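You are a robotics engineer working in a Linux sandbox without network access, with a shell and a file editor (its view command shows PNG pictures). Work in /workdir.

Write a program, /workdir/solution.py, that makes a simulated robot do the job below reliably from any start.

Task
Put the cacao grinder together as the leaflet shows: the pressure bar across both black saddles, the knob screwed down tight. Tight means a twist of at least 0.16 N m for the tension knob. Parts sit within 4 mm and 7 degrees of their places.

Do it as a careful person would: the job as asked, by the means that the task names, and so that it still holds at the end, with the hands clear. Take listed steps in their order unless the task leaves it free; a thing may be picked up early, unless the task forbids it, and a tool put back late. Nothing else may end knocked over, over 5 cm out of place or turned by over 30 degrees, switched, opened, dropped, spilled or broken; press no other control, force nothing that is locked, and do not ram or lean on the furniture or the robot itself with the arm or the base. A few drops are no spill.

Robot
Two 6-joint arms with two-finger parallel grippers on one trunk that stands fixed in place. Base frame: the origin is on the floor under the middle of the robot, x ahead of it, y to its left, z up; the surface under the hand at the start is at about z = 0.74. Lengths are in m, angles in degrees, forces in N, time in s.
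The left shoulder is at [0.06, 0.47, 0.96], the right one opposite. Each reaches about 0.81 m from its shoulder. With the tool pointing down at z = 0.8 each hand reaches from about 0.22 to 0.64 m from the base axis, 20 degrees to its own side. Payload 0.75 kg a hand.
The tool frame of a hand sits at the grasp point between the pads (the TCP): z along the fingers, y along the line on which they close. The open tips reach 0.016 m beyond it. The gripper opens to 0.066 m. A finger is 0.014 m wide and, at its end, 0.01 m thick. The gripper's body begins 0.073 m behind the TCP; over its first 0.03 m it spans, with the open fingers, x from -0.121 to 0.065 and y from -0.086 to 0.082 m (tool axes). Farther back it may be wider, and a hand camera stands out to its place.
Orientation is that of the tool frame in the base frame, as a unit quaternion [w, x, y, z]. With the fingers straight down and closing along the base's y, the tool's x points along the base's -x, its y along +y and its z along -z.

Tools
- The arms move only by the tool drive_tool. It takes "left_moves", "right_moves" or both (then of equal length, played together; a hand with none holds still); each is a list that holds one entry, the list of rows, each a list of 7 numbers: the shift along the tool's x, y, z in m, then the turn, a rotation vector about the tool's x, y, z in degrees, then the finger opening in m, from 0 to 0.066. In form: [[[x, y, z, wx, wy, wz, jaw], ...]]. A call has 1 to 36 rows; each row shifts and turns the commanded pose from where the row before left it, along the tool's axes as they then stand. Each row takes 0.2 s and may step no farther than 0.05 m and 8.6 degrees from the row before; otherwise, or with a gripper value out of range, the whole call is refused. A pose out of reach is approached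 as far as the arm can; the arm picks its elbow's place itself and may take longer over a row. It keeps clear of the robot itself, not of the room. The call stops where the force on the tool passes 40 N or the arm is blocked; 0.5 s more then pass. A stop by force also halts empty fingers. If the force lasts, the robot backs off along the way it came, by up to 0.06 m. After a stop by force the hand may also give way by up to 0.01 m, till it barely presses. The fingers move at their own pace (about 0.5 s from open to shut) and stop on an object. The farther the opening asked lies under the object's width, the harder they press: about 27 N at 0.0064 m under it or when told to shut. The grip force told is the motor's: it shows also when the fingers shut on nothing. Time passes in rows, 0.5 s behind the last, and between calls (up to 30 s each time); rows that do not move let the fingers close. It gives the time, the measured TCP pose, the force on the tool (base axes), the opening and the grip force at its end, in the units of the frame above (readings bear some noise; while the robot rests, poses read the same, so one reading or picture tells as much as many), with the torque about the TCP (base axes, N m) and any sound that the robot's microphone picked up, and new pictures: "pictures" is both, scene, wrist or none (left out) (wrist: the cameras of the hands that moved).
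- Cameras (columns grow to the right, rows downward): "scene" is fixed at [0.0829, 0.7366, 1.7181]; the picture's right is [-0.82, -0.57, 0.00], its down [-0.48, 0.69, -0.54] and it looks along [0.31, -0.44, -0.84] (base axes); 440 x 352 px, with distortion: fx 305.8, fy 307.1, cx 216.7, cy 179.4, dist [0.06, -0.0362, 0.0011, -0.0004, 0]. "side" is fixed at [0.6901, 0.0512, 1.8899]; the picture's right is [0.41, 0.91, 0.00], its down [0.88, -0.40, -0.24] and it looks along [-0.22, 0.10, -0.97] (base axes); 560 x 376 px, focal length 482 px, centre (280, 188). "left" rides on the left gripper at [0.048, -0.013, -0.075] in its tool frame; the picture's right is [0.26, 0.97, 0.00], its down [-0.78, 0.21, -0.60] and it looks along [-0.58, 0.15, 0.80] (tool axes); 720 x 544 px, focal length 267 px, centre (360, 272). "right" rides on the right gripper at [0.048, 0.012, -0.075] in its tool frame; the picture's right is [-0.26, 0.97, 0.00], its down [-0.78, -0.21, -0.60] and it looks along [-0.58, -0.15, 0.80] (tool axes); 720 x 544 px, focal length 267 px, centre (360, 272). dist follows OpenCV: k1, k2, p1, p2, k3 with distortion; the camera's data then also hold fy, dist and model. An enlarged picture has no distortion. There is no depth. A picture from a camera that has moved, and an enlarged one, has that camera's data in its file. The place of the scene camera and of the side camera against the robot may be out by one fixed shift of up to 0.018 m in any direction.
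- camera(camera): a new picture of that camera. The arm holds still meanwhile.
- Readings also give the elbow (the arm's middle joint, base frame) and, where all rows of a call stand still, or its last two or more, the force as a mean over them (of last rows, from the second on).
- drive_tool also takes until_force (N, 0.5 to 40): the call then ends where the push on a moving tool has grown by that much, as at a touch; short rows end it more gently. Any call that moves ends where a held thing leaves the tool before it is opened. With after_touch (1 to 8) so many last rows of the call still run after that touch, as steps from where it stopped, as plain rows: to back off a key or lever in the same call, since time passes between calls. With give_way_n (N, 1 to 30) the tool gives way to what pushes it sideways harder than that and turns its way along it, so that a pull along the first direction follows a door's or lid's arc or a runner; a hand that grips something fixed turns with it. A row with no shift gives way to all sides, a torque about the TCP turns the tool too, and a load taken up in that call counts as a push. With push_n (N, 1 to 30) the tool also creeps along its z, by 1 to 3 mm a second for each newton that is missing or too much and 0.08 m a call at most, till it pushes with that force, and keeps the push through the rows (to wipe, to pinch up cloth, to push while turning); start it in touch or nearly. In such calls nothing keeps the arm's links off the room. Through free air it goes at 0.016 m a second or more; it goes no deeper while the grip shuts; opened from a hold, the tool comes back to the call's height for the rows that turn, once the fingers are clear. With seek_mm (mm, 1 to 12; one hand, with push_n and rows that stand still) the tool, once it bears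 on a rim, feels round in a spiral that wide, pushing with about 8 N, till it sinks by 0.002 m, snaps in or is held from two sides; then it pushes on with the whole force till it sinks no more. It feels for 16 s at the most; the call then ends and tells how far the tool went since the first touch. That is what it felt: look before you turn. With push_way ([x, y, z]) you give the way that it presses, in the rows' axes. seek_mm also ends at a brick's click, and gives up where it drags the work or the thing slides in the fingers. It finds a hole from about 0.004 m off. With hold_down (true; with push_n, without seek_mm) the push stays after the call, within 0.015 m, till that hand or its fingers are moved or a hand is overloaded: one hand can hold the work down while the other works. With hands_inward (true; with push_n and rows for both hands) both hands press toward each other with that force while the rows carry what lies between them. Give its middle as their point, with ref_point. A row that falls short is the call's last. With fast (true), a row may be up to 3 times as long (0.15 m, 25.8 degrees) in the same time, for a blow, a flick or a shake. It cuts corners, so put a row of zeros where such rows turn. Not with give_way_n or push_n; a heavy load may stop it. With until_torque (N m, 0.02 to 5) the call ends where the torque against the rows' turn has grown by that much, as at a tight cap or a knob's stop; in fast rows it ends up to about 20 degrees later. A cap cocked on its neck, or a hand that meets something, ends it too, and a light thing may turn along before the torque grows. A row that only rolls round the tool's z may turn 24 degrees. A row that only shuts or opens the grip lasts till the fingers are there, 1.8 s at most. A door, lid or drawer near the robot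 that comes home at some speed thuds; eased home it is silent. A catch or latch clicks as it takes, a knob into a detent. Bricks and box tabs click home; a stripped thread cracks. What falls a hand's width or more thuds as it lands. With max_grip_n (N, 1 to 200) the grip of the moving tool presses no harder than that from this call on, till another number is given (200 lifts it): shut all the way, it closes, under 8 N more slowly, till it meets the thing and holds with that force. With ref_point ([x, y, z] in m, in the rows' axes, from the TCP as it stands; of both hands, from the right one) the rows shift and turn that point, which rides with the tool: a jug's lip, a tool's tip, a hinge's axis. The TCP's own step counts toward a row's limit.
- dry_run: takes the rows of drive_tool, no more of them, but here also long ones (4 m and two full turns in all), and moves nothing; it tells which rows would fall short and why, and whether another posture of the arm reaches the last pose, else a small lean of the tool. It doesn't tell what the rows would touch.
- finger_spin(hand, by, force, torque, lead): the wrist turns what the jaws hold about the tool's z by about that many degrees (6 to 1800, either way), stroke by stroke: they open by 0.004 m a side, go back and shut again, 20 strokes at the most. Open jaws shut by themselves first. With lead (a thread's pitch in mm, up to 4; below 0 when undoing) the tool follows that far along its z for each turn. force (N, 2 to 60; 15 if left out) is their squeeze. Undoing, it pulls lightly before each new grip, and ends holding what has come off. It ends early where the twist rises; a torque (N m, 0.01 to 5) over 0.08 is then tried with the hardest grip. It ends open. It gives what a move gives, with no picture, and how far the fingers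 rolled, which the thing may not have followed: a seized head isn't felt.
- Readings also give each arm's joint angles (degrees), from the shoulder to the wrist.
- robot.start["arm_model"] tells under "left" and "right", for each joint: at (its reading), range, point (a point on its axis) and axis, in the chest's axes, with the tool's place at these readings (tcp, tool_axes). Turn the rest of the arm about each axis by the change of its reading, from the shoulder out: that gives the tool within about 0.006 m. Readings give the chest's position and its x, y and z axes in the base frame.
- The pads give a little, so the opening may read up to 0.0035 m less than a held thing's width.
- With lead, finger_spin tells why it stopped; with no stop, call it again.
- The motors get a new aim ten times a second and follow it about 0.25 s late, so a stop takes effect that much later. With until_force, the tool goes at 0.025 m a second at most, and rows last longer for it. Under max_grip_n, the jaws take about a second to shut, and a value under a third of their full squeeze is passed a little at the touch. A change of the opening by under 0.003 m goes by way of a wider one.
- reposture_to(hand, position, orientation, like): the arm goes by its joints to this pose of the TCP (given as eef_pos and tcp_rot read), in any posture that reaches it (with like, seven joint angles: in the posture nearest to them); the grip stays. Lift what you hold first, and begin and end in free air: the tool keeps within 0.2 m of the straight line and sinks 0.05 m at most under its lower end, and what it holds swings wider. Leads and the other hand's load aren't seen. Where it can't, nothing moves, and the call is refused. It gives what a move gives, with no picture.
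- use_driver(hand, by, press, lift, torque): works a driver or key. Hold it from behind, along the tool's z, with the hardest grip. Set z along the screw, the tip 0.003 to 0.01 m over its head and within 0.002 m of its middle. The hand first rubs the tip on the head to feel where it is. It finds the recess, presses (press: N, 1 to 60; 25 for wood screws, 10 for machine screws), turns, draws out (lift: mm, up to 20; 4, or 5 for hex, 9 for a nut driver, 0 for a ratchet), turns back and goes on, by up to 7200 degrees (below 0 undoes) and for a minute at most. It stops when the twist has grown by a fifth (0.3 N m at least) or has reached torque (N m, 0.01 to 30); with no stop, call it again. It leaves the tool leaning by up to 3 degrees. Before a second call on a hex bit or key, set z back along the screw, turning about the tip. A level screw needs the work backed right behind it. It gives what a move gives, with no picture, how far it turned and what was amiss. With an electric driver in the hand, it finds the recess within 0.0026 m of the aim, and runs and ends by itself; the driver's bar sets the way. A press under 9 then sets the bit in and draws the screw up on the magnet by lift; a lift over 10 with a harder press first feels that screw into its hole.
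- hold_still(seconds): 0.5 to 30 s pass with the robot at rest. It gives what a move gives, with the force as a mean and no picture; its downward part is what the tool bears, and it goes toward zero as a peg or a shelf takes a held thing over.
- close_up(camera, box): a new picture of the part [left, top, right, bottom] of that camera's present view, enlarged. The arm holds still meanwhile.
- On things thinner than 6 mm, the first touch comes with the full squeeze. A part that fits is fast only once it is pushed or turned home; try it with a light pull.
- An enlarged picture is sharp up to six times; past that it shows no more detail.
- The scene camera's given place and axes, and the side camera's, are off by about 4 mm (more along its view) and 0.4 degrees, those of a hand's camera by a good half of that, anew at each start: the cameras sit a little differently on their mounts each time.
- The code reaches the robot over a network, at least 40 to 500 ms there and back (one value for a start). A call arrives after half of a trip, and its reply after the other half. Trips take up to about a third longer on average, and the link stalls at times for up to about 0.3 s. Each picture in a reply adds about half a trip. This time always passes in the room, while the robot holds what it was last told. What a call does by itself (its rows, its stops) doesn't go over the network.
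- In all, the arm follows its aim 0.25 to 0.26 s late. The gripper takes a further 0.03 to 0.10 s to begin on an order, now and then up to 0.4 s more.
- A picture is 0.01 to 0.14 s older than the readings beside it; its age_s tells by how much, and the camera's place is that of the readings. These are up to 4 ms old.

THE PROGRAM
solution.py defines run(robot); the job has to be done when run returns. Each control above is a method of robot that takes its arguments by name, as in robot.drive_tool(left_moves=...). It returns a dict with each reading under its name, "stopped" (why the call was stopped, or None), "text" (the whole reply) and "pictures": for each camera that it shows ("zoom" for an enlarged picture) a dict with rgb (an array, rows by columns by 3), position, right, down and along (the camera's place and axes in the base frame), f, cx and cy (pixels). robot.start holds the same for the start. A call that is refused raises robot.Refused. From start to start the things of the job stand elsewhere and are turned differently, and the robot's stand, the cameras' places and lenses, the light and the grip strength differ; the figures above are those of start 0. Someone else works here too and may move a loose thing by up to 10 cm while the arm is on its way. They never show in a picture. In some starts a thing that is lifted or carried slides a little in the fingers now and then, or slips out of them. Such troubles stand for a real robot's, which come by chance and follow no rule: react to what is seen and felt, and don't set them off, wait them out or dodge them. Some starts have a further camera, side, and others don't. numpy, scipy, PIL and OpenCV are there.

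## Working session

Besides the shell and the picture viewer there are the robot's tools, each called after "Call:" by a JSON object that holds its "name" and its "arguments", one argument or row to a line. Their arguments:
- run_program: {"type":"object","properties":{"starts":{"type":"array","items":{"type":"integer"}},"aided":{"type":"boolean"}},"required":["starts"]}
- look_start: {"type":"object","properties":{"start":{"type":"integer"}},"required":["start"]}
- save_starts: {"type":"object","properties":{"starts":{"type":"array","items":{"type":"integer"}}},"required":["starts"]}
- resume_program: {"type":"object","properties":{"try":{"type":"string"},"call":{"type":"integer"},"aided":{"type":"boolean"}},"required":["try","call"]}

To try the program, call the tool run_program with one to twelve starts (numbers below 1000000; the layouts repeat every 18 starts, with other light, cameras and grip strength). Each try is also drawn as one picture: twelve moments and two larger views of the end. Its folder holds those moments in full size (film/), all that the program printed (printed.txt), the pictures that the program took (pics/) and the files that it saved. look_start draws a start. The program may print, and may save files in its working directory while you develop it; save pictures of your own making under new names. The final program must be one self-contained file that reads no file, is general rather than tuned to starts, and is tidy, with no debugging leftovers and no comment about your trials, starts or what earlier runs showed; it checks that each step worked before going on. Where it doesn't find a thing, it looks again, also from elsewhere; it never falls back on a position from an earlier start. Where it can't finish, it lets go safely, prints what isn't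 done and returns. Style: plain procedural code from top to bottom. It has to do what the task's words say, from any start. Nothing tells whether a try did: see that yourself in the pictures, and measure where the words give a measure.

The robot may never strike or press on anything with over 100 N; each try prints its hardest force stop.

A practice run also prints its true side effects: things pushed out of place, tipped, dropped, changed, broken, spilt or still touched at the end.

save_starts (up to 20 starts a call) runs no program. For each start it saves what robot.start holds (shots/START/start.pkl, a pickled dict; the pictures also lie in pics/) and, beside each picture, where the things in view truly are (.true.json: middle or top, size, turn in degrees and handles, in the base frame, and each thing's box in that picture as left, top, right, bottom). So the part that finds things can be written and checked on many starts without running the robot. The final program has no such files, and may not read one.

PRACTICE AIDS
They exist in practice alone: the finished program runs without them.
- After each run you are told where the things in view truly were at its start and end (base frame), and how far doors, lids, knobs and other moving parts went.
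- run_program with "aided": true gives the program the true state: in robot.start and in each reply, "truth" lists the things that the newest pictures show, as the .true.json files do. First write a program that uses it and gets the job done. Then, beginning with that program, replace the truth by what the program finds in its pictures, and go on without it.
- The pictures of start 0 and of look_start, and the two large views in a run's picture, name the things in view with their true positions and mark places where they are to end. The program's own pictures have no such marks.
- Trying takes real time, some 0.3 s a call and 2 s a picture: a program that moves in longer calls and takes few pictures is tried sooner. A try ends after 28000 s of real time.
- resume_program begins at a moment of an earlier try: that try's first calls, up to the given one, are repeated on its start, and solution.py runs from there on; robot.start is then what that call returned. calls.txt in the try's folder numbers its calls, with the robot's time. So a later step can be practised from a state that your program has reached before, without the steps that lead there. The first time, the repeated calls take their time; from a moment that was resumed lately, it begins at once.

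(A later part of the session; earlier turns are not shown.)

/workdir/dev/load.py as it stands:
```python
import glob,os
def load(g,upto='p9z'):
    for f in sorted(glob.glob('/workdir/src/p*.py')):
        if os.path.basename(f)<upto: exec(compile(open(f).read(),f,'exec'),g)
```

```bash
cd /workdir; ls; wc -l src/*.py dev/*.py; cat dev/driver.py; cat dev/show.sh
```

```text
dev
ov.py
pics
runs
shots
solution.py
src
start0
tr.py
    62 src/p0_head.py
   138 src/p1_shape.py
    64 src/p2_parts.py
   210 src/p3_fit.py
   229 src/p4_arm.py
   113 src/p5_calib.py
   374 src/p6_find.py
   435 src/p7_plan.py
   396 src/p8_act.py
   199 src/p9_main.py
    85 dev/base0.py
    10 dev/c1.py
    10 dev/c2.py
    11 dev/c3.py
    22 dev/c4.py
    16 dev/c5.py
     8 dev/c6.py
    12 dev/c7.py
    25 dev/c8.py
    90 dev/common.py
    25 dev/d1.py
    14 dev/d2.py
    34 dev/dims.py
    14 dev/driver.py
    11 dev/f1.py
     9 dev/f2.py
     8 dev/f3.py
    19 dev/f4.py
    14 dev/f5.py
     4 dev/f6.py
     6 dev/f7.py
    12 dev/f8.py
    10 dev/f9.py
    33 dev/g1.py
    15 dev/g2.py
     8 dev/g3.py
    15 dev/g4.py
    16 dev/g5.py
    13 dev/g6.py
    13 dev/g7.py
   144 dev/harness.py
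     4 dev/load.py
    23 dev/m_cradle.py
    56 dev/m_rest.py
     9 dev/mont.py
    18 dev/o1.py
     4 dev/pre.py
    21 dev/probe_drag.py
    15 dev/probe_fine.py
    49 dev/probe_knob.py
    21 dev/probe_seek.py
     8 dev/s1.py
    35 dev/survey_probe.py
     9 dev/t1.py
     4 dev/t10.py
    18 dev/t11.py
    10 dev/t12.py
    22 dev/t13.py
     7 dev/t14.py
    32 dev/t15.py
    37 dev/t16.py
    20 dev/t17.py
    14 dev/t18.py
    16 dev/t19.py
    37 dev/t2.py
     9 dev/t20.py
     5 dev/t21.py
    14 dev/t3.py
    17 dev/t4.py
     8 dev/t5.py
     6 dev/t6.py
     4 dev/t7.py
    10 dev/t8.py
    15 dev/t9.py
  3523 total
import sys; sys.path.insert(0,'/workdir/dev')
from load import load; load(globals()); exec(open('/workdir/dev/harness.py').read())
FROM=None; UPTO=13
def run(robot):
    robot=Proxy(robot); first=-1
    if FROM: arms,things,more=restore(robot,FROM); first=more['step']
    else:
        arms=[make_arm(robot,h) for h in('left','right')]; things=first_look(arms)
    if first<0: checkpoint(arms,things,step=-1); make_way(arms,things); first=0
    for k,name in list(enumerate(STEPS))[first:UPTO]:
        checkpoint(arms,things,step=k)
        if not fit_part(arms,things,name): log('GAVE UP',name); return
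    checkpoint(arms,things,step=UPTO)
    import resource; log('END cpu',round(time.process_time()),'rss',resource.getrusage(0).ru_maxrss//1024)
#!/bin/bash
# usage: show.sh RUN [from-pattern] ; prints log without the descent rows
for d in $(ls -d /workdir/runs/$1*); do echo == $d; sed -n "/${2:-.}/,\$p" $d/log.txt | grep -v "${3:-   vert}" | cut -c1-170; done
```

```bash
cd /workdir; cat src/p0_head.py src/p9_main.py
```

```text
"""Puts the cacao grinder together, steering by the hand cameras and shape models of the parts."""
import functools
import itertools

import cv2
import numpy as np
from scipy.spatial import ConvexHull
from scipy.spatial.transform import Rotation

cv2.setNumThreads(1)
MM = 0.001
UP = np.array([0.0, 0.0, 1.0])
inv = np.linalg.inv
norm = np.linalg.norm


# ---------------------------------------------------------------- poses

def rot(x=0.0, y=0.0, z=0.0):
    """Rotation matrix of a rotation vector in degrees."""
    return cv2.Rodrigues(np.radians([x, y, z]))[0]


def rotvec(R):
    return Rotation.from_matrix(R[:3, :3]).as_rotvec(degrees=True)


def frame(R=None, p=(0, 0, 0)):
    T = np.eye(4)
    if R is not None:
        T[:3, :3] = R
    T[:3, 3] = p
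    return T


def shift(x=0.0, y=0.0, z=0.0):
    return frame(p=(x, y, z))


def turn(x=0.0, y=0.0, z=0.0):
    return frame(rot(x, y, z))


def carry(T, points):
    return np.asarray(points) @ T[:3, :3].T + T[:3, 3]


def unit(v):
    return v / np.maximum(norm(v, axis=-1, keepdims=True), 1e-12)


def gap(A, B):
    """Distance and angle between two poses."""
    return norm(A[:3, 3] - B[:3, 3]), norm(rotvec(A[:3, :3].T @ B[:3, :3]))


def swing(a, b):
    """The shortest rotation that takes direction a to direction b."""
    axis = np.cross(a, b)
    if norm(axis) < 1e-9 and np.dot(a, b) < 0:
        axis = np.cross(a, [0.3, 0.5, 0.8])
    return rot(*unit(axis) * np.degrees(np.arctan2(norm(np.cross(a, b)), np.dot(a, b))))


# ---------------------------------------------------------------- searching

# Places of the hand, with its heading, slant and spin, from which the cameras take in the whole table.
SURVEY = {
    "left": [(0.33, 0.46, 1.05, 0, 0, 0), (0.34, 0.68, 1.05, 10, 0, 10), (0.55, 0.62, 1.04, 0, 5, 0),
             (0.68, 0.42, 1.04, -5, 35, 160), (0.62, 0.14, 1.05, -30, 45, -150), (0.55, 0.3, 1.05, -20, 10, -20),
             (0.5, 0.08, 1.05, -40, 28, -40), (0.4, 0.1, 1.05, 10, 20, -20), (0.33, 0, 1.05, -60, 15, -60),
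             (0.33, 0.28, 1.06, 0, -5, 0), (0.45, 0.35, 1.05, -70, 25, 80)],
    "right": [(0.33, -0.3, 1.05, 0, 0, 0), (0.33, -0.02, 1.05, 55, 12, 55), (0.4, -0.05, 1.05, 10, 25, 20),
              (0.52, -0.08, 1.05, 40, 28, 40), (0.55, -0.32, 1.04, 15, 5, 15), (0.64, -0.2, 1.05, 25, 40, 150),
              (0.42, -0.1, 1.05, 80, 25, -60)],
}


def survey(arms):
    """Wide and enlarged views of the table from high above it. The arms start and end parked."""
    wide, sharp = [], []
    for arm in arms:
        arm["jaw"] = OPEN
        for x, y, z, heading, slant, spin in SURVEY[arm["hand"]]:
            follow(arm, [solve(arm["side"], frame(rot(z=heading) @ rot(y=-slant) @ DOWN @ rot(z=spin), (x, y, z)))], rest=2)
            wide.append(take_picture(arm))
            sharp += [enlarged(arm, box) for box in ((20, 0, 380, 272), (340, 0, 700, 272))]
        follow(arm, [ready_joints(arm)])
    return wide, sharp


def first_look(arms):
    """Calibrates the arms and gives the things on the table."""
    for arm in arms:
        sync(arm, ready_joints(arm))
    wide, sharp = survey(arms)
    for arm in arms:
        own = [view for view in wide if view["arm"] is arm]
        find_fingers(arm, own)
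        balance_colours(arm, [place_view(view) for view in own])
    sharp = [place_view(view) for view in sharp]
    things, _ = map_big_things(arms, wide, sharp)
    face_front(named(things, "base")[0], wide, things)
    search_views(arms, things, wide, sharp)
    return things


def forget(things, thing):
    things[:] = [other for other in things if other is not thing]


def inspect(arms, things, spot, names):
    """Looks closely at the spot from two sides, and adds the thing that lies there if it is of one of these kinds."""
    board, views = named(things, "board")[0], []
    radius = 0.012 + max(SHAPES[name]["reach"] for name in names)
    for _ in range(2):
        views += look_at(arms, things, spot + 0.01 * UP, radius, views)[1:]
    found = sorted(filter(None, (try_kind(name, spot, views, board, all_but(things)) for name in names)), key=doubt)
    if found and doubt(found[0]) < 0.5 and not any(overlap(found[0], other) for other in all_but(things)):
        things.append({**found[0], "sure": True})


def search_views(arms, things, wide, sharp):
    """Adds the missing things that the views show, with a closer look at doubtful ones and at unexplained spots."""
    board = named(things, "board")[0]
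    find_parts(wide, wide + sharp, things)
    for thing in [thing for thing in loose(things) if "share" in thing and not thing.get("sure")]:
        if doubt(thing) > 0.36 or thing["name"] == "spring":
            forget(things, thing)
            inspect(arms, things, np.r_[middle(thing)[:2], surface_at(board, middle(thing))], [thing["name"]])
        thing["sure"] = True
    if set(missing(things)) & set(STEPS):
        looks = 0
        for spot in promising_spots(*stand_out(wide, board, all_but(things)), board, all_but(things)):
            names = set(kinds_by_colour(spot, wide + sharp, all_but(things))) & set(missing(things)) & set(STEPS)
            if names and looks < 8 and not covered(spot, all_but(things)):
                inspect(arms, things, spot, sorted(names))
                looks += 1


def search(arms, things):
    """Surveys the whole table anew for the missing parts."""
    park(arms, things)
    search_views(arms, things, *survey(arms))


def find_big_again(arms, things, thing):
    """Looks around for the base, the drum or the cradle, and moves what rides on it along. Tells whether it is found."""
    riders, views, found = riders_of(thing, things), [], [(np.eye(4), 0.0)]
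    firm = [thing] + named(riders[1:], "drum", "cradle")
    blockers = placed(all_but(things, *riders))
    for _ in range(2):
        views += look_at(arms, things, middle(thing) * [1, 1, 0] + (BOARD_TOP + 0.06) * UP, 0.12, views)[:1]
    guesses = []
    for view, yaw in itertools.product(views, range(-40, 41, 10) if thing["name"] == "base" else range(0, RESTS[thing["name"]][0][1], 10)):
        motion = upright(thing["pose"], BOARD_TOP) @ turn(z=yaw) @ inv(thing["pose"])
        scene = [(shape, motion @ T) for shape, T in placed(firm)]
        guesses += [(score, slide @ motion) for score, slide in slide_search(view, scene, 0.12, blockers)]
    for _, motion in sorted(guesses, key=lambda guess: -guess[0])[:4]:
        for reach in (0.02, 0.005):
            motion = upright(motion @ thing["pose"], BOARD_TOP) @ inv(thing["pose"])
            scene = [(shape, motion @ T) for shape, T in placed(firm)]
            step, share, _ = fit(views, scene, spread((30, 30, 1), (0.2, 0.2, 10)), reach, blockers)
            motion = step @ motion
        found.append((motion, share))
    motion, share = max(found, key=lambda pair: pair[1])
    for rider in riders if share > 0.4 else ():
        rider["pose"] = motion @ rider["pose"]
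    return share > 0.4


def find_again(arms, things, thing):
    """Looks for a loose thing that isn't where it was thought to be."""
    if thing["name"] in ("drum", "cradle"):
        find_big_again(arms, things, thing)
        return
    forget(things, thing)
    spot, wide, sharp = middle(thing) * [1, 1, 0] + BOARD_TOP * UP, [], []
    for _ in range(2):
        views = look_at(arms, things, spot, 0.12, wide)
        wide, sharp = wide + views[:1], sharp + views[1:]
    if wide:
        search_views(arms, things, wide, sharp)


# ---------------------------------------------------------------- the job

def is_seated(plan, things):
    """Looks whether the part that was let go sits in its place. If it is seen out of place, its pose is kept."""
    thing = plan["thing"]
    pose, share = refit(thing, [take_picture(plan["arm"], corners_of(thing))], things, spread(2, 3), 3 * MM)
    if share < enough(thing):
        return True
    if thing["name"] in ROUND + ("runner",):
        pose = pose @ turn(z=rotvec(inv(pose) @ thing["pose"])[2])
    distance, angle = gap(pose @ frame(p=thing["shape"]["middle"]), thing["pose"] @ frame(p=thing["shape"]["middle"]))
    seated = distance < 4 * MM and angle < 7
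    if not seated or thing["name"] in ("cradle", "runner"):
        thing["pose"] = pose
    return seated


def carry_out(plan, arms, things):
    """Makes one planned move, and keeps track of the part whatever becomes of it. Gives what went wrong, or None."""
    arm, thing = plan["arm"], plan["thing"]
    park(arms, things, but=arm)
    trouble = pick_up(plan, things) or put_down(plan, things)
    if arm["held"] and holds(arm):
        lay_down(plan, arms, things)
    elif arm["held"]:
        let_go(arm)
    if trouble == "seat not there":
        find_big_again(arms, things, named(things, "base")[0])
    if not trouble and plan["final"]:
        thing["seated"] = is_seated(plan, things)
    elif trouble in ("not there", "slipped") or (
            trouble != "lies otherwise" and check_lying(thing, [take_picture(arm, corners_of(thing))], things) is None):
        find_again(arms, things, thing)
    return trouble


def make_way(arms, things):
    """Sees to it that every part and every seat can be reached when its turn comes."""
    for _ in range(5):
        pull = plan_pull(arms, things)
        if not pull:
            break
        later, in_the_way, tool = pull
        base = named(things, "base")[0]
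        if in_the_way:
            plan = plan_move(arms, things, in_the_way[0], foreseen(later, in_the_way[0]["name"]))
            if np.isfinite(plan["cost"]):
                carry_out(plan, arms, things)
        else:
            pull_base(arms, things, tool, (named(later, "base")[0]["pose"] - base["pose"])[:3, 3])
            find_big_again(arms, things, base)
    for _ in range(8):
        plan = plan_fetch(arms, things)
        if not plan:
            break
        carry_out(plan, arms, things)


def fit_part(arms, things, name):
    """Brings one part of this kind to its seat. Tells whether it sits there."""
    troubles = []
    while len(troubles) < 12:
        if not loose(things, name):
            troubles += ["not found"] * 5
            search(arms, things)
            continue
        plan = min((plan_move(arms, things, part) for part in loose(things, name)), key=lambda option: option["cost"])
        if not np.isfinite(plan["cost"]):
            troubles += ["out of reach"] * 5
            find_again(arms, things, plan["thing"])
            continue
        plan["insist"] = troubles[-2:] == ["lies otherwise"] * 2
        troubles.append(carry_out(plan, arms, things))
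        if plan["thing"].get("seated"):
            return True
    return False
```

```bash
cd /workdir; cat src/p8_act.py
```

```text
# ---------------------------------------------------------------- moving about

HOVER = 0.05
ROUND = ("drum", "ring", "seat", "spring", "knob")


def heights_to_joints(arm, T, heights):
    path = [joints_for(arm, shift(z=height) @ T) for height in heights]
    return [q for q in path if q is not None]


def climb(arm, T):
    """Poses in steps straight up from T, drawn in toward the shoulder where that is out of reach."""
    inward = unit((SHOULDER * [1, arm["side"], 1] - T[:3, 3]) * [1, 1, 0])
    poses = [T]
    while poses[-1][2, 3] < 1.15:
        options = np.array([frame(p=0.02 * UP + pull * inward) @ poses[-1] for pull in np.arange(0, 0.04, 0.002)])
        good = within_limits(rough_joints(arm, options))
        if not good.any():
            break
        poses.append(options[good.argmax()])
    return poses


def carried_points(arm):
    points = hand_points(round(max(arm["jaw"], arm["opening"]) / MM))
    if arm["held"]:
        points = np.vstack([points, np.float32(carry(arm["hold"], part_points(arm["held"]["name"])))])
    return points


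def line_clearance(arm, room, a, b):
    """The clearance of the hand, its load and the forearm while the joints go straight from a to b."""
    q = np.linspace(a, b, int(np.abs(a - b) @ [1, 1, 1, 0.4, 0.4, 0.2]) + 2)
    poses = np.array([shift(z=-0.01) @ tool_pose(arm, angles, np.zeros(6)) for angles in q])
    if not within_limits(q[1:-1]).all():
        return 0
    return min(clearance_at(room, poses, carried_points(arm)).min(), forearm_clearance(room, arm, poses, q).min())


def ready_joints(arm):
    return solve(arm["side"], frame(DOWN, (0.3, 0.47 * arm["side"], 1.1)))


def route(arm, room, T):
    """Joint angles that lead up from where the hand is, across above everything, and down to T; None if there are none."""
    ends = [climb(arm, tool_pose(arm)), climb(arm, T)]
    joints = [[joints_for(arm, pose) for pose in poses] for poses in ends]
    if any(q is None for q in joints[0] + joints[1]):
        return None
    free = [clearance_at(room, shift(z=-0.01) @ np.array(poses), carried_points(arm)) for poses in ends]
    for needed, detour in itertools.product((20, 12, 5), (False, True)):
        for height in np.arange(0.78, 1.17, 0.03):
            i, j = (next((k for k, pose in enumerate(poses) if pose[2, 3] >= height and room_at[k] >= needed), len(poses) - 1)
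                    for poses, room_at in zip(ends, free))
            corners = [joints[0][i], joints[1][j]]
            if detour:
                corners.insert(1, np.r_[np.mean(corners, 0)[0], ready_joints(arm)[1:5], np.mean(corners, 0)[5]])
            if all(line_clearance(arm, room, a, b) >= needed for a, b in zip(corners, corners[1:])):
                return joints[0][1:i + 1] + corners[1:] + joints[1][:j + 1][::-1]
    return None


def travel(arm, things, T):
    """Takes the hand to T and lets it come to rest. Tells whether it got there."""
    now = tool_pose(arm)
    if gap(shift(z=T[2, 3] - now[2, 3]) @ now, T) < (3 * MM, 3) and gap(now, T)[1] < 3:
        path = heights_to_joints(arm, T, np.linspace(now[2, 3] - T[2, 3], 0, 4)[1:])
    else:
        path = route(arm, make_room(things, [arm["held"]]), T)
    return path is not None and follow(arm, path, 0.6 if arm["load"] > 0.3 else 1.0, rest=3)


def park(arms, things, but=None):
    """Takes the arms out of each other's way."""
    for arm in arms:
        if arm is not but and np.abs(arm["q"] - ready_joints(arm)).max() > 8:
            travel(arm, things, tool_pose(arm, ready_joints(arm)))


def move_vertically(arm, T, pace=0.4, rest=0, free=True):
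    """Takes the hand to T, which lies above or below it."""
    drop = tool_pose(arm)[2, 3] - T[2, 3]
    heights = np.linspace(drop, 0, int(abs(drop) / 0.015) + 3)
    path = heights_to_joints(arm, T, heights)
    if arm["load"] == MASSES["drum"]:
        places = (T @ arm["hold"])[:3, 3] + np.outer(heights, UP)
        path = (heavy_path(arm, upright(tool_pose(arm) @ arm["hold"], 0), places, arm["hold"]) or [path])[0]
    return follow(arm, path[1:], pace, rest, free)


def set_jaw(arm, opening):
    arm["jaw"] = float(np.clip(opening, 0, OPEN))
    send(arm, [], rest=2)


# ---------------------------------------------------------------- looking closely

def enlarged(arm, box):
    reply = arm["robot"].close_up(camera=arm["hand"], box=[round(float(side)) for side in box])
    take_readings(arm, reply)
    return hand_view(arm, reply["pictures"]["zoom"])


def take_picture(arm, points=None):
    """A view from where the hand rests, enlarged around the points if there are any."""
    size = np.array(arm["lens"]["rgb"].shape[1::-1])
    box = np.r_[0, 0, size]
    if points is not None:
        pixels = project({**arm["lens"], "pose": tool_pose(arm) @ camera_mount(arm)}, points).clip(0, size)
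        half = size / 2 * np.clip(((np.ptp(pixels, axis=0) + 40) / size).max(), 1 / 6, 1)
        centre = np.clip((pixels.min(0) + pixels.max(0)) / 2, half, size - half)
        box = np.r_[centre - half, centre + half]
    return enlarged(arm, box)


def corners_of(thing):
    return carry(thing["pose"], thing["shape"]["corners"])


def all_but(things, *left_out):
    return [thing for thing in things if not any(thing is other for other in left_out) and thing["name"] != "board"]


def enough(thing):
    """The share of its edges that must be found for a thing to count as seen."""
    return 0.25 if thing["name"] == "runner" else 0.42


def refit(thing, views, things, prior, reach):
    """The best pose near the thing's supposed one, and the share of its edges found there."""
    scene, blockers = placed([thing]), placed(all_but(things, thing))
    starts = [np.eye(4)] + [slide for _, slide in slide_search(views[0], scene, 2 * reach, blockers)]
    motion, share, _ = max((fit(views, scene, prior, reach, blockers, start) for start in starts), key=lambda found: found[1])
    return motion @ thing["pose"], share


def check_lying(thing, views, things):
    """Corrects the pose of a loose thing. Gives the pose in which this camera sees it, or None."""
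    board = named(things, "board")[0]
    share, seen = fit_lying(thing["shape"], thing["pose"], views, board, placed(all_but(things, thing)), 5 * MM)
    if share < enough(thing):
        return None
    put_at(thing, seen, board)
    centre = carry(seen, thing["shape"]["middle"])
    sight, off = centre - views[0]["pose"][:3, 3], centre[2] - middle(thing)[2]
    along_sight = sight / sight[2] * (np.clip(off, -1.5 * MM, 1.5 * MM) - off)
    return frame(p=along_sight + off * UP) @ thing["pose"]


def check_hold(arm, views, things):
    """Corrects how the part sits between the pads, where it may have slid or swung. Tells whether it is seen there."""
    thing, tool = arm["held"], views[0]["tool"]
    prior, best = spread((2, 0.4, 2), (1.5, 5, 1.5), tool[:3, :3]), (None, 0.0)
    for swung, reach in ((0, 2.5), (0, 6), (12, 4), (-12, 4), (24, 4), (-24, 4), (36, 4), (-36, 4)):
        thing["pose"] = tool @ nudge(np.radians([0, 0, 0, 0, swung, 0]), PAD) @ arm["hold"]
        pose, share = refit(thing, views, things, prior, reach * MM)
        best = (pose, share) if share > best[1] + 0.04 else best
        if best[1] > enough(thing) + 0.2:
            break
    if best[1] > enough(thing):
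        arm["hold"] = inv(tool) @ best[0]
    thing["pose"] = tool @ arm["hold"]
    return best[1] > enough(thing)


def riders_of(carrier, things):
    """The carrier and the parts that are seated on it."""
    kinds = {"base": STEPS, "cradle": ("runner", "saddle", "scraper")}.get(carrier["name"], ())
    return [carrier] + [thing for thing in named(things, *kinds) if thing.get("seated")]


def check_carrier(carrier, views, things):
    """Corrects the pose of the base or the cradle, with all that sits on it. Tells whether it is seen."""
    firm = [carrier] + named(riders_of(carrier, things)[1:], "drum")
    prior = spread((2, 2, 0.6), (0.15, 0.15, 1)) if carrier["name"] == "base" else spread((2, 2, 0.6), (0.5, 0.5, 3))
    motion, share, _ = fit(views, placed(firm), prior, 3 * MM, placed(all_but(things, *firm)))
    if share > 0.4:
        for thing in riders_of(carrier, things):
            thing["pose"] = motion @ thing["pose"]
    return share > 0.4


def look_at(arms, things, point, radius, earlier=()):
    """A wide and an enlarged view of the surroundings of the point, from another side than the earlier views."""
    turns = np.array([frame(rot(z=heading) @ rot(y=-tilt) @ DOWN @ rot(z=spin)) for heading in range(-90, 91, 30)
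                      for tilt in (0, 15, 30, 45) for spin in range(0, 360, 60)])
    sights, room, options = turns[:, :3, :3] @ unit(np.array([-0.22, 0, 1])), make_room(things), []
    around = point + 0.5 * radius * np.array([X, -X, Y, -Y, 0 * X])
    for arm, distance in itertools.product(arms, (0.17, 0.24, 0.31)):
        tools = turns.copy()
        tools[:, :3, 3] = point - distance * sights - turns[:, :3, :3] @ arm["eye"][:3, 3]
        q = rough_joints(arm, tools)
        costs = strain(q) + 4 * (1 + sights[:, 2]) + np.abs(np.nan_to_num(q) - arm["q"]).max(1) / 150
        costs += 15 * abs(distance - 0.12 - 1.5 * radius)
        for view in earlier:
            costs += 12 * np.maximum(sights @ unit(point - view["pose"][:3, 3]) - 0.85, 0)
        for i in np.argsort(costs)[:np.isfinite(costs).sum()][:40]:
            if clearance_at(room, tools[i:i + 1], hand_points(66))[0] >= 20:
                view = {**arm["lens"], "pose": tools[i] @ arm["eye"], "blockers": []}
                taller = [thing for thing in all_but(things) if not covered(point, [thing])]
                options.append((costs[i] - 6 * shows(view, around, taller).mean(), arm, tools[i]))
    for _, arm, tool in sorted(options, key=lambda option: option[0])[:4]:
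        park(arms, things, but=arm)
        arm["jaw"] = arm["jaw"] if arm["held"] else OPEN
        if travel(arm, things, tool):
            return [take_picture(arm), take_picture(arm, point + radius * np.vstack([np.eye(3), -np.eye(2, 3)]))]
    return []


# ---------------------------------------------------------------- picking and placing

def holds(arm):
    """Whether the fingers still stand as far apart as when they took the part."""
    return arm["opening"] > 0.55 * arm["width"]


def let_go(arm):
    arm["held"] = None
    set_jaw(arm, arm["width"] + SPARE)
    arm["load"] = 0.0


def pick_up(plan, things):
    """Takes the thing as planned. Gives what went wrong, or None."""
    arm, thing = plan["arm"], plan["thing"]
    thing["pose"], arm["width"] = plan["from"], plan["width"]
    lift = lift_to_clear(make_room(things, [thing]), thing["name"], thing["pose"])
    hover = climb(arm, thing["pose"] @ plan["grip"])[:int(max(HOVER, lift + 0.02) / 0.02 + 1.5)][-1]
    roomy = clearance_at(make_room(things), [hover], hand_points(66))[0] >= 5
    arm["jaw"] = OPEN if roomy else min(OPEN, plan["width"] + SPARE)
    if not travel(arm, things, hover):
        return "no way"
    seen = check_lying(thing, [take_picture(arm, corners_of(thing))], things)
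    if seen is None:
        return "not there"
    if thing["name"] in ROUND + ("runner",) and thing["name"] != "knob":
        seen = seen @ turn(z=rotvec(inv(seen) @ plan["from"])[2])
    tool = seen @ plan["grip"]
    distance, angle = gap(tool @ frame(p=PAD), plan["from"] @ plan["grip"] @ frame(p=PAD))
    if (distance > 4 * MM or angle > 6 or not within_limits(rough_joints(arm, tool))) and not plan.get("insist"):
        return "lies otherwise"
    arm["jaw"] = min(OPEN, plan["width"] + SPARE)
    move_vertically(arm, shift(z=0.016) @ tool)
    settle(arm, shift(z=0.016) @ tool, PAD, 1.5 * MM, 4 * MM, 2)
    move_vertically(arm, shift(z=0.001) @ tool, 0.15, free=False)
    settle(arm, tool, PAD, 1.0 * MM, 0.8 * MM, 4)
    grip = inv(seen) @ tool_pose(arm)
    set_jaw(arm, 0)
    if not holds(arm) or arm["opening"] > plan["width"] + 3 * MM:
        let_go(arm)
        move_vertically(arm, hover, rest=3)
        return "missed"
    square_on = frame(swing(grip[:3, 1], plan["grip"][:3, 1]) @ grip[:3, :3])
    square_on[:3, 3] = carry(grip, PAD) - square_on[:3, :3] @ PAD
    square_on = square_on @ shift(y=(plan["grip"][:3, 3] - square_on[:3, 3]) @ square_on[:3, 1])
    arm["hold"], arm["held"], arm["load"] = inv(square_on), thing, MASSES.get(thing["name"], 0.02)
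    if thing["name"] != "drum":
        move_vertically(arm, shift(z=hover[2, 3] - tool[2, 3]) @ tool, 0.25)
    return None if holds(arm) else "slipped"


def above(arm, target, height):
    """The tool's pose that holds the part this high above the target.

    A round part keeps its present turn. A saddle keeps out from the cradle's hub till its legs are past it."""
    if arm["held"]["name"] in ROUND:
        target = target @ turn(z=rotvec(inv(target) @ tool_pose(arm) @ arm["hold"])[2])
    return frame(p=height * UP + arm["outward"] * np.interp(height, (0.02, 0.028), (0.6 * MM, 3 * MM))) @ target @ inv(arm["hold"])


def height_above(arm, target, point):
    return -offset(arm, above(arm, target, 0), point)[2]


def lower(arm, target, point):
    """Lowers the held part toward the target in short steps. Gives the height above it at which the part ends."""
    height, trail = height_above(arm, target, point), 0.0
    while True:
        aim = max(height - 9 * MM, 0)
        through = move_vertically(arm, above(arm, target, aim - trail), 0.12, free=False)
        height = height_above(arm, target, point)
        if not through or height < 1.2 * MM or height > aim + 4 * MM or aim == 0:
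            return height
        trail = np.clip(trail + 0.5 * (height - aim), -2 * MM, 3 * MM)


def feel_in(arm):
    """Lets the held part feel for its hole with a light push, and pushes it home."""
    down = read_pose(arm, arm["reply"])[:3, :3].T @ -UP
    take_readings(arm, arm["robot"].drive_tool(**{arm["hand"] + "_moves": [[[0.0] * 6 + [arm["jaw"]]] * 2]},
                                               push_n=8, seek_mm=4, push_way=down.tolist()))
    sync(arm, arm["q"])


def lowest_point(arm, target):
    """The middle of the held part's underside at the target, in the tool's frame."""
    shape = arm["held"]["shape"]
    return carry(arm["hold"] @ inv(target), np.r_[carry(target, shape["middle"])[:2], carry(target, shape["corners"])[:, 2].min()])


def bring_over(plan, things):
    """Carries the held part to just above its target and checks both. Gives what went wrong, or None."""
    arm, thing = plan["arm"], plan["thing"]
    carrier, room = seats(thing["name"], things)[1], make_room(things, [thing])
    plan["lift"] = lift_to_clear(room, thing["name"], plan["to"])
    if thing["name"] == "drum":
        start = tool_pose(arm) @ arm["hold"]
        found = heavy_path(arm, start, drum_places(room, start, plan["to"]), arm["hold"])
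        there = found and follow(arm, found[0], 0.6, rest=3)
    else:
        there = travel(arm, things, shift(z=plan["lift"] + 0.012) @ plan["to"] @ inv(arm["hold"]))
    thing["pose"] = tool_pose(arm) @ arm["hold"]
    if not holds(arm):
        return "slipped"
    if not there:
        return "not carried"
    views = [take_picture(arm, np.vstack([corners_of(thing), corners_of(thing) - 0.03 * UP]))]
    if not check_hold(arm, views, things) and plan["final"] and thing["name"] != "drum":
        return "askew in the hand"
    if plan["final"]:
        on_carrier = inv(carrier["pose"]) @ plan["to"]
        if not check_carrier(carrier, views + [take_picture(arm)], things) and thing["name"] != "drum":
            return "seat not there"
        plan["to"] = carrier["pose"] @ on_carrier
    arm["outward"] = unit((plan["to"] - carrier["pose"])[:3, 3] * [1, 1, 0]) * (thing["name"] == "saddle" and plan["final"])
    tool = plan["to"] @ inv(arm["hold"])
    if plan["final"] and thing["name"] != "drum" and (
            joints_for(arm, tool) is None or not clearance_at(room, [shift(z=3 * MM) @ tool], hand_points(round(arm["opening"] / MM)))[0]):
        return "askew in the hand"
    return None


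def put_down(plan, things):
    """Carries the held part to its target, lowers it there and lets go. Gives what went wrong, or None."""
    arm, thing = plan["arm"], plan["thing"]
    for _ in range(3):
        trouble = bring_over(plan, things)
        if trouble:
            return trouble
        target, point = plan["to"], lowest_point(arm, plan["to"])
        move_vertically(arm, above(arm, target, plan["lift"] + MM), 0.15)
        if plan["final"]:
            settle(arm, above(arm, target, plan["lift"] + MM), point, 0.7 * MM, 3 * MM, 3, 8 if thing["name"] in ROUND else 1)
        if lower(arm, target, point) > 3 * MM and plan["final"] and holds(arm):
            feel_in(arm)
        thing["pose"] = tool_pose(arm) @ arm["hold"]
        if not holds(arm):
            return "slipped"
        if height_above(arm, target, point) < (4 if plan["final"] else 12) * MM:
            thing["pose"] = above(arm, target, -plan["drop"]) @ arm["hold"]
            let_go(arm)
            move_vertically(arm, shift(z=max(HOVER, plan["lift"] + 0.012)) @ tool_pose(arm))
            set_jaw(arm, OPEN)
            return None
    return "stuck"


def lay_down(plan, arms, things):
    """Puts the held part on a free place of the board, or failing that where it came from."""
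    arm, thing = plan["arm"], plan["thing"]
    room, target = make_room(things, [thing]), plan["from"]
    if thing["name"] != "drum":
        places, lay = free_places(arms, room, named(things, "board")[0], thing["name"])
        grip = {"pose": inv(arm["hold"])[None], "width": np.array([arm["width"]])}
        costs, twins = hold_costs([arm], room, thing["name"], grip, places, 0.03)
        if np.isfinite(costs).any():
            best = (costs[:, 0, 0] + lay).argmin()
            target = places[best] @ symmetries(thing["name"])[twins[best, 0, 0]]
    if put_down({**plan, "to": target, "final": False, "drop": 0}, things):
        let_go(arm)


def pull_base(arms, things, tool, way):
    """Takes the shaft low down and draws the base along the board."""
    arm, base = arms[0], named(things, "base")[0]
    park(arms, things, but=arm)
    arm["jaw"], arm["width"], grip = OPEN, 0.0176, inv(base["pose"]) @ tool
    if not travel(arm, things, shift(z=0.04) @ tool) or not check_carrier(base, [take_picture(arm)], things):
        return
    arm["jaw"], tool = 0.034, base["pose"] @ grip
    move_vertically(arm, tool)
    settle(arm, tool, PAD, 1.5 * MM, 2 * MM, 3)
    set_jaw(arm, 0)
    for _ in range(6):
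        done = (tool_pose(arm) - tool)[:3, 3] @ way / (way @ way)
        path = [joints_for(arm, frame(p=share * way + 5 * MM * UP) @ tool) for share in np.arange(done + 0.1, 1.2, 0.1)]
        if done > 0.9 or not holds(arm) or any(q is None for q in path):
            break
        follow(arm, path, 0.1, free=False)
    base["pose"] = frame(p=(tool_pose(arm) - tool)[:3, 3] * [1, 1, 0]) @ base["pose"]
    sync(arm, arm["q"])
    set_jaw(arm, OPEN)
    move_vertically(arm, shift(z=0.04) @ tool_pose(arm))
```

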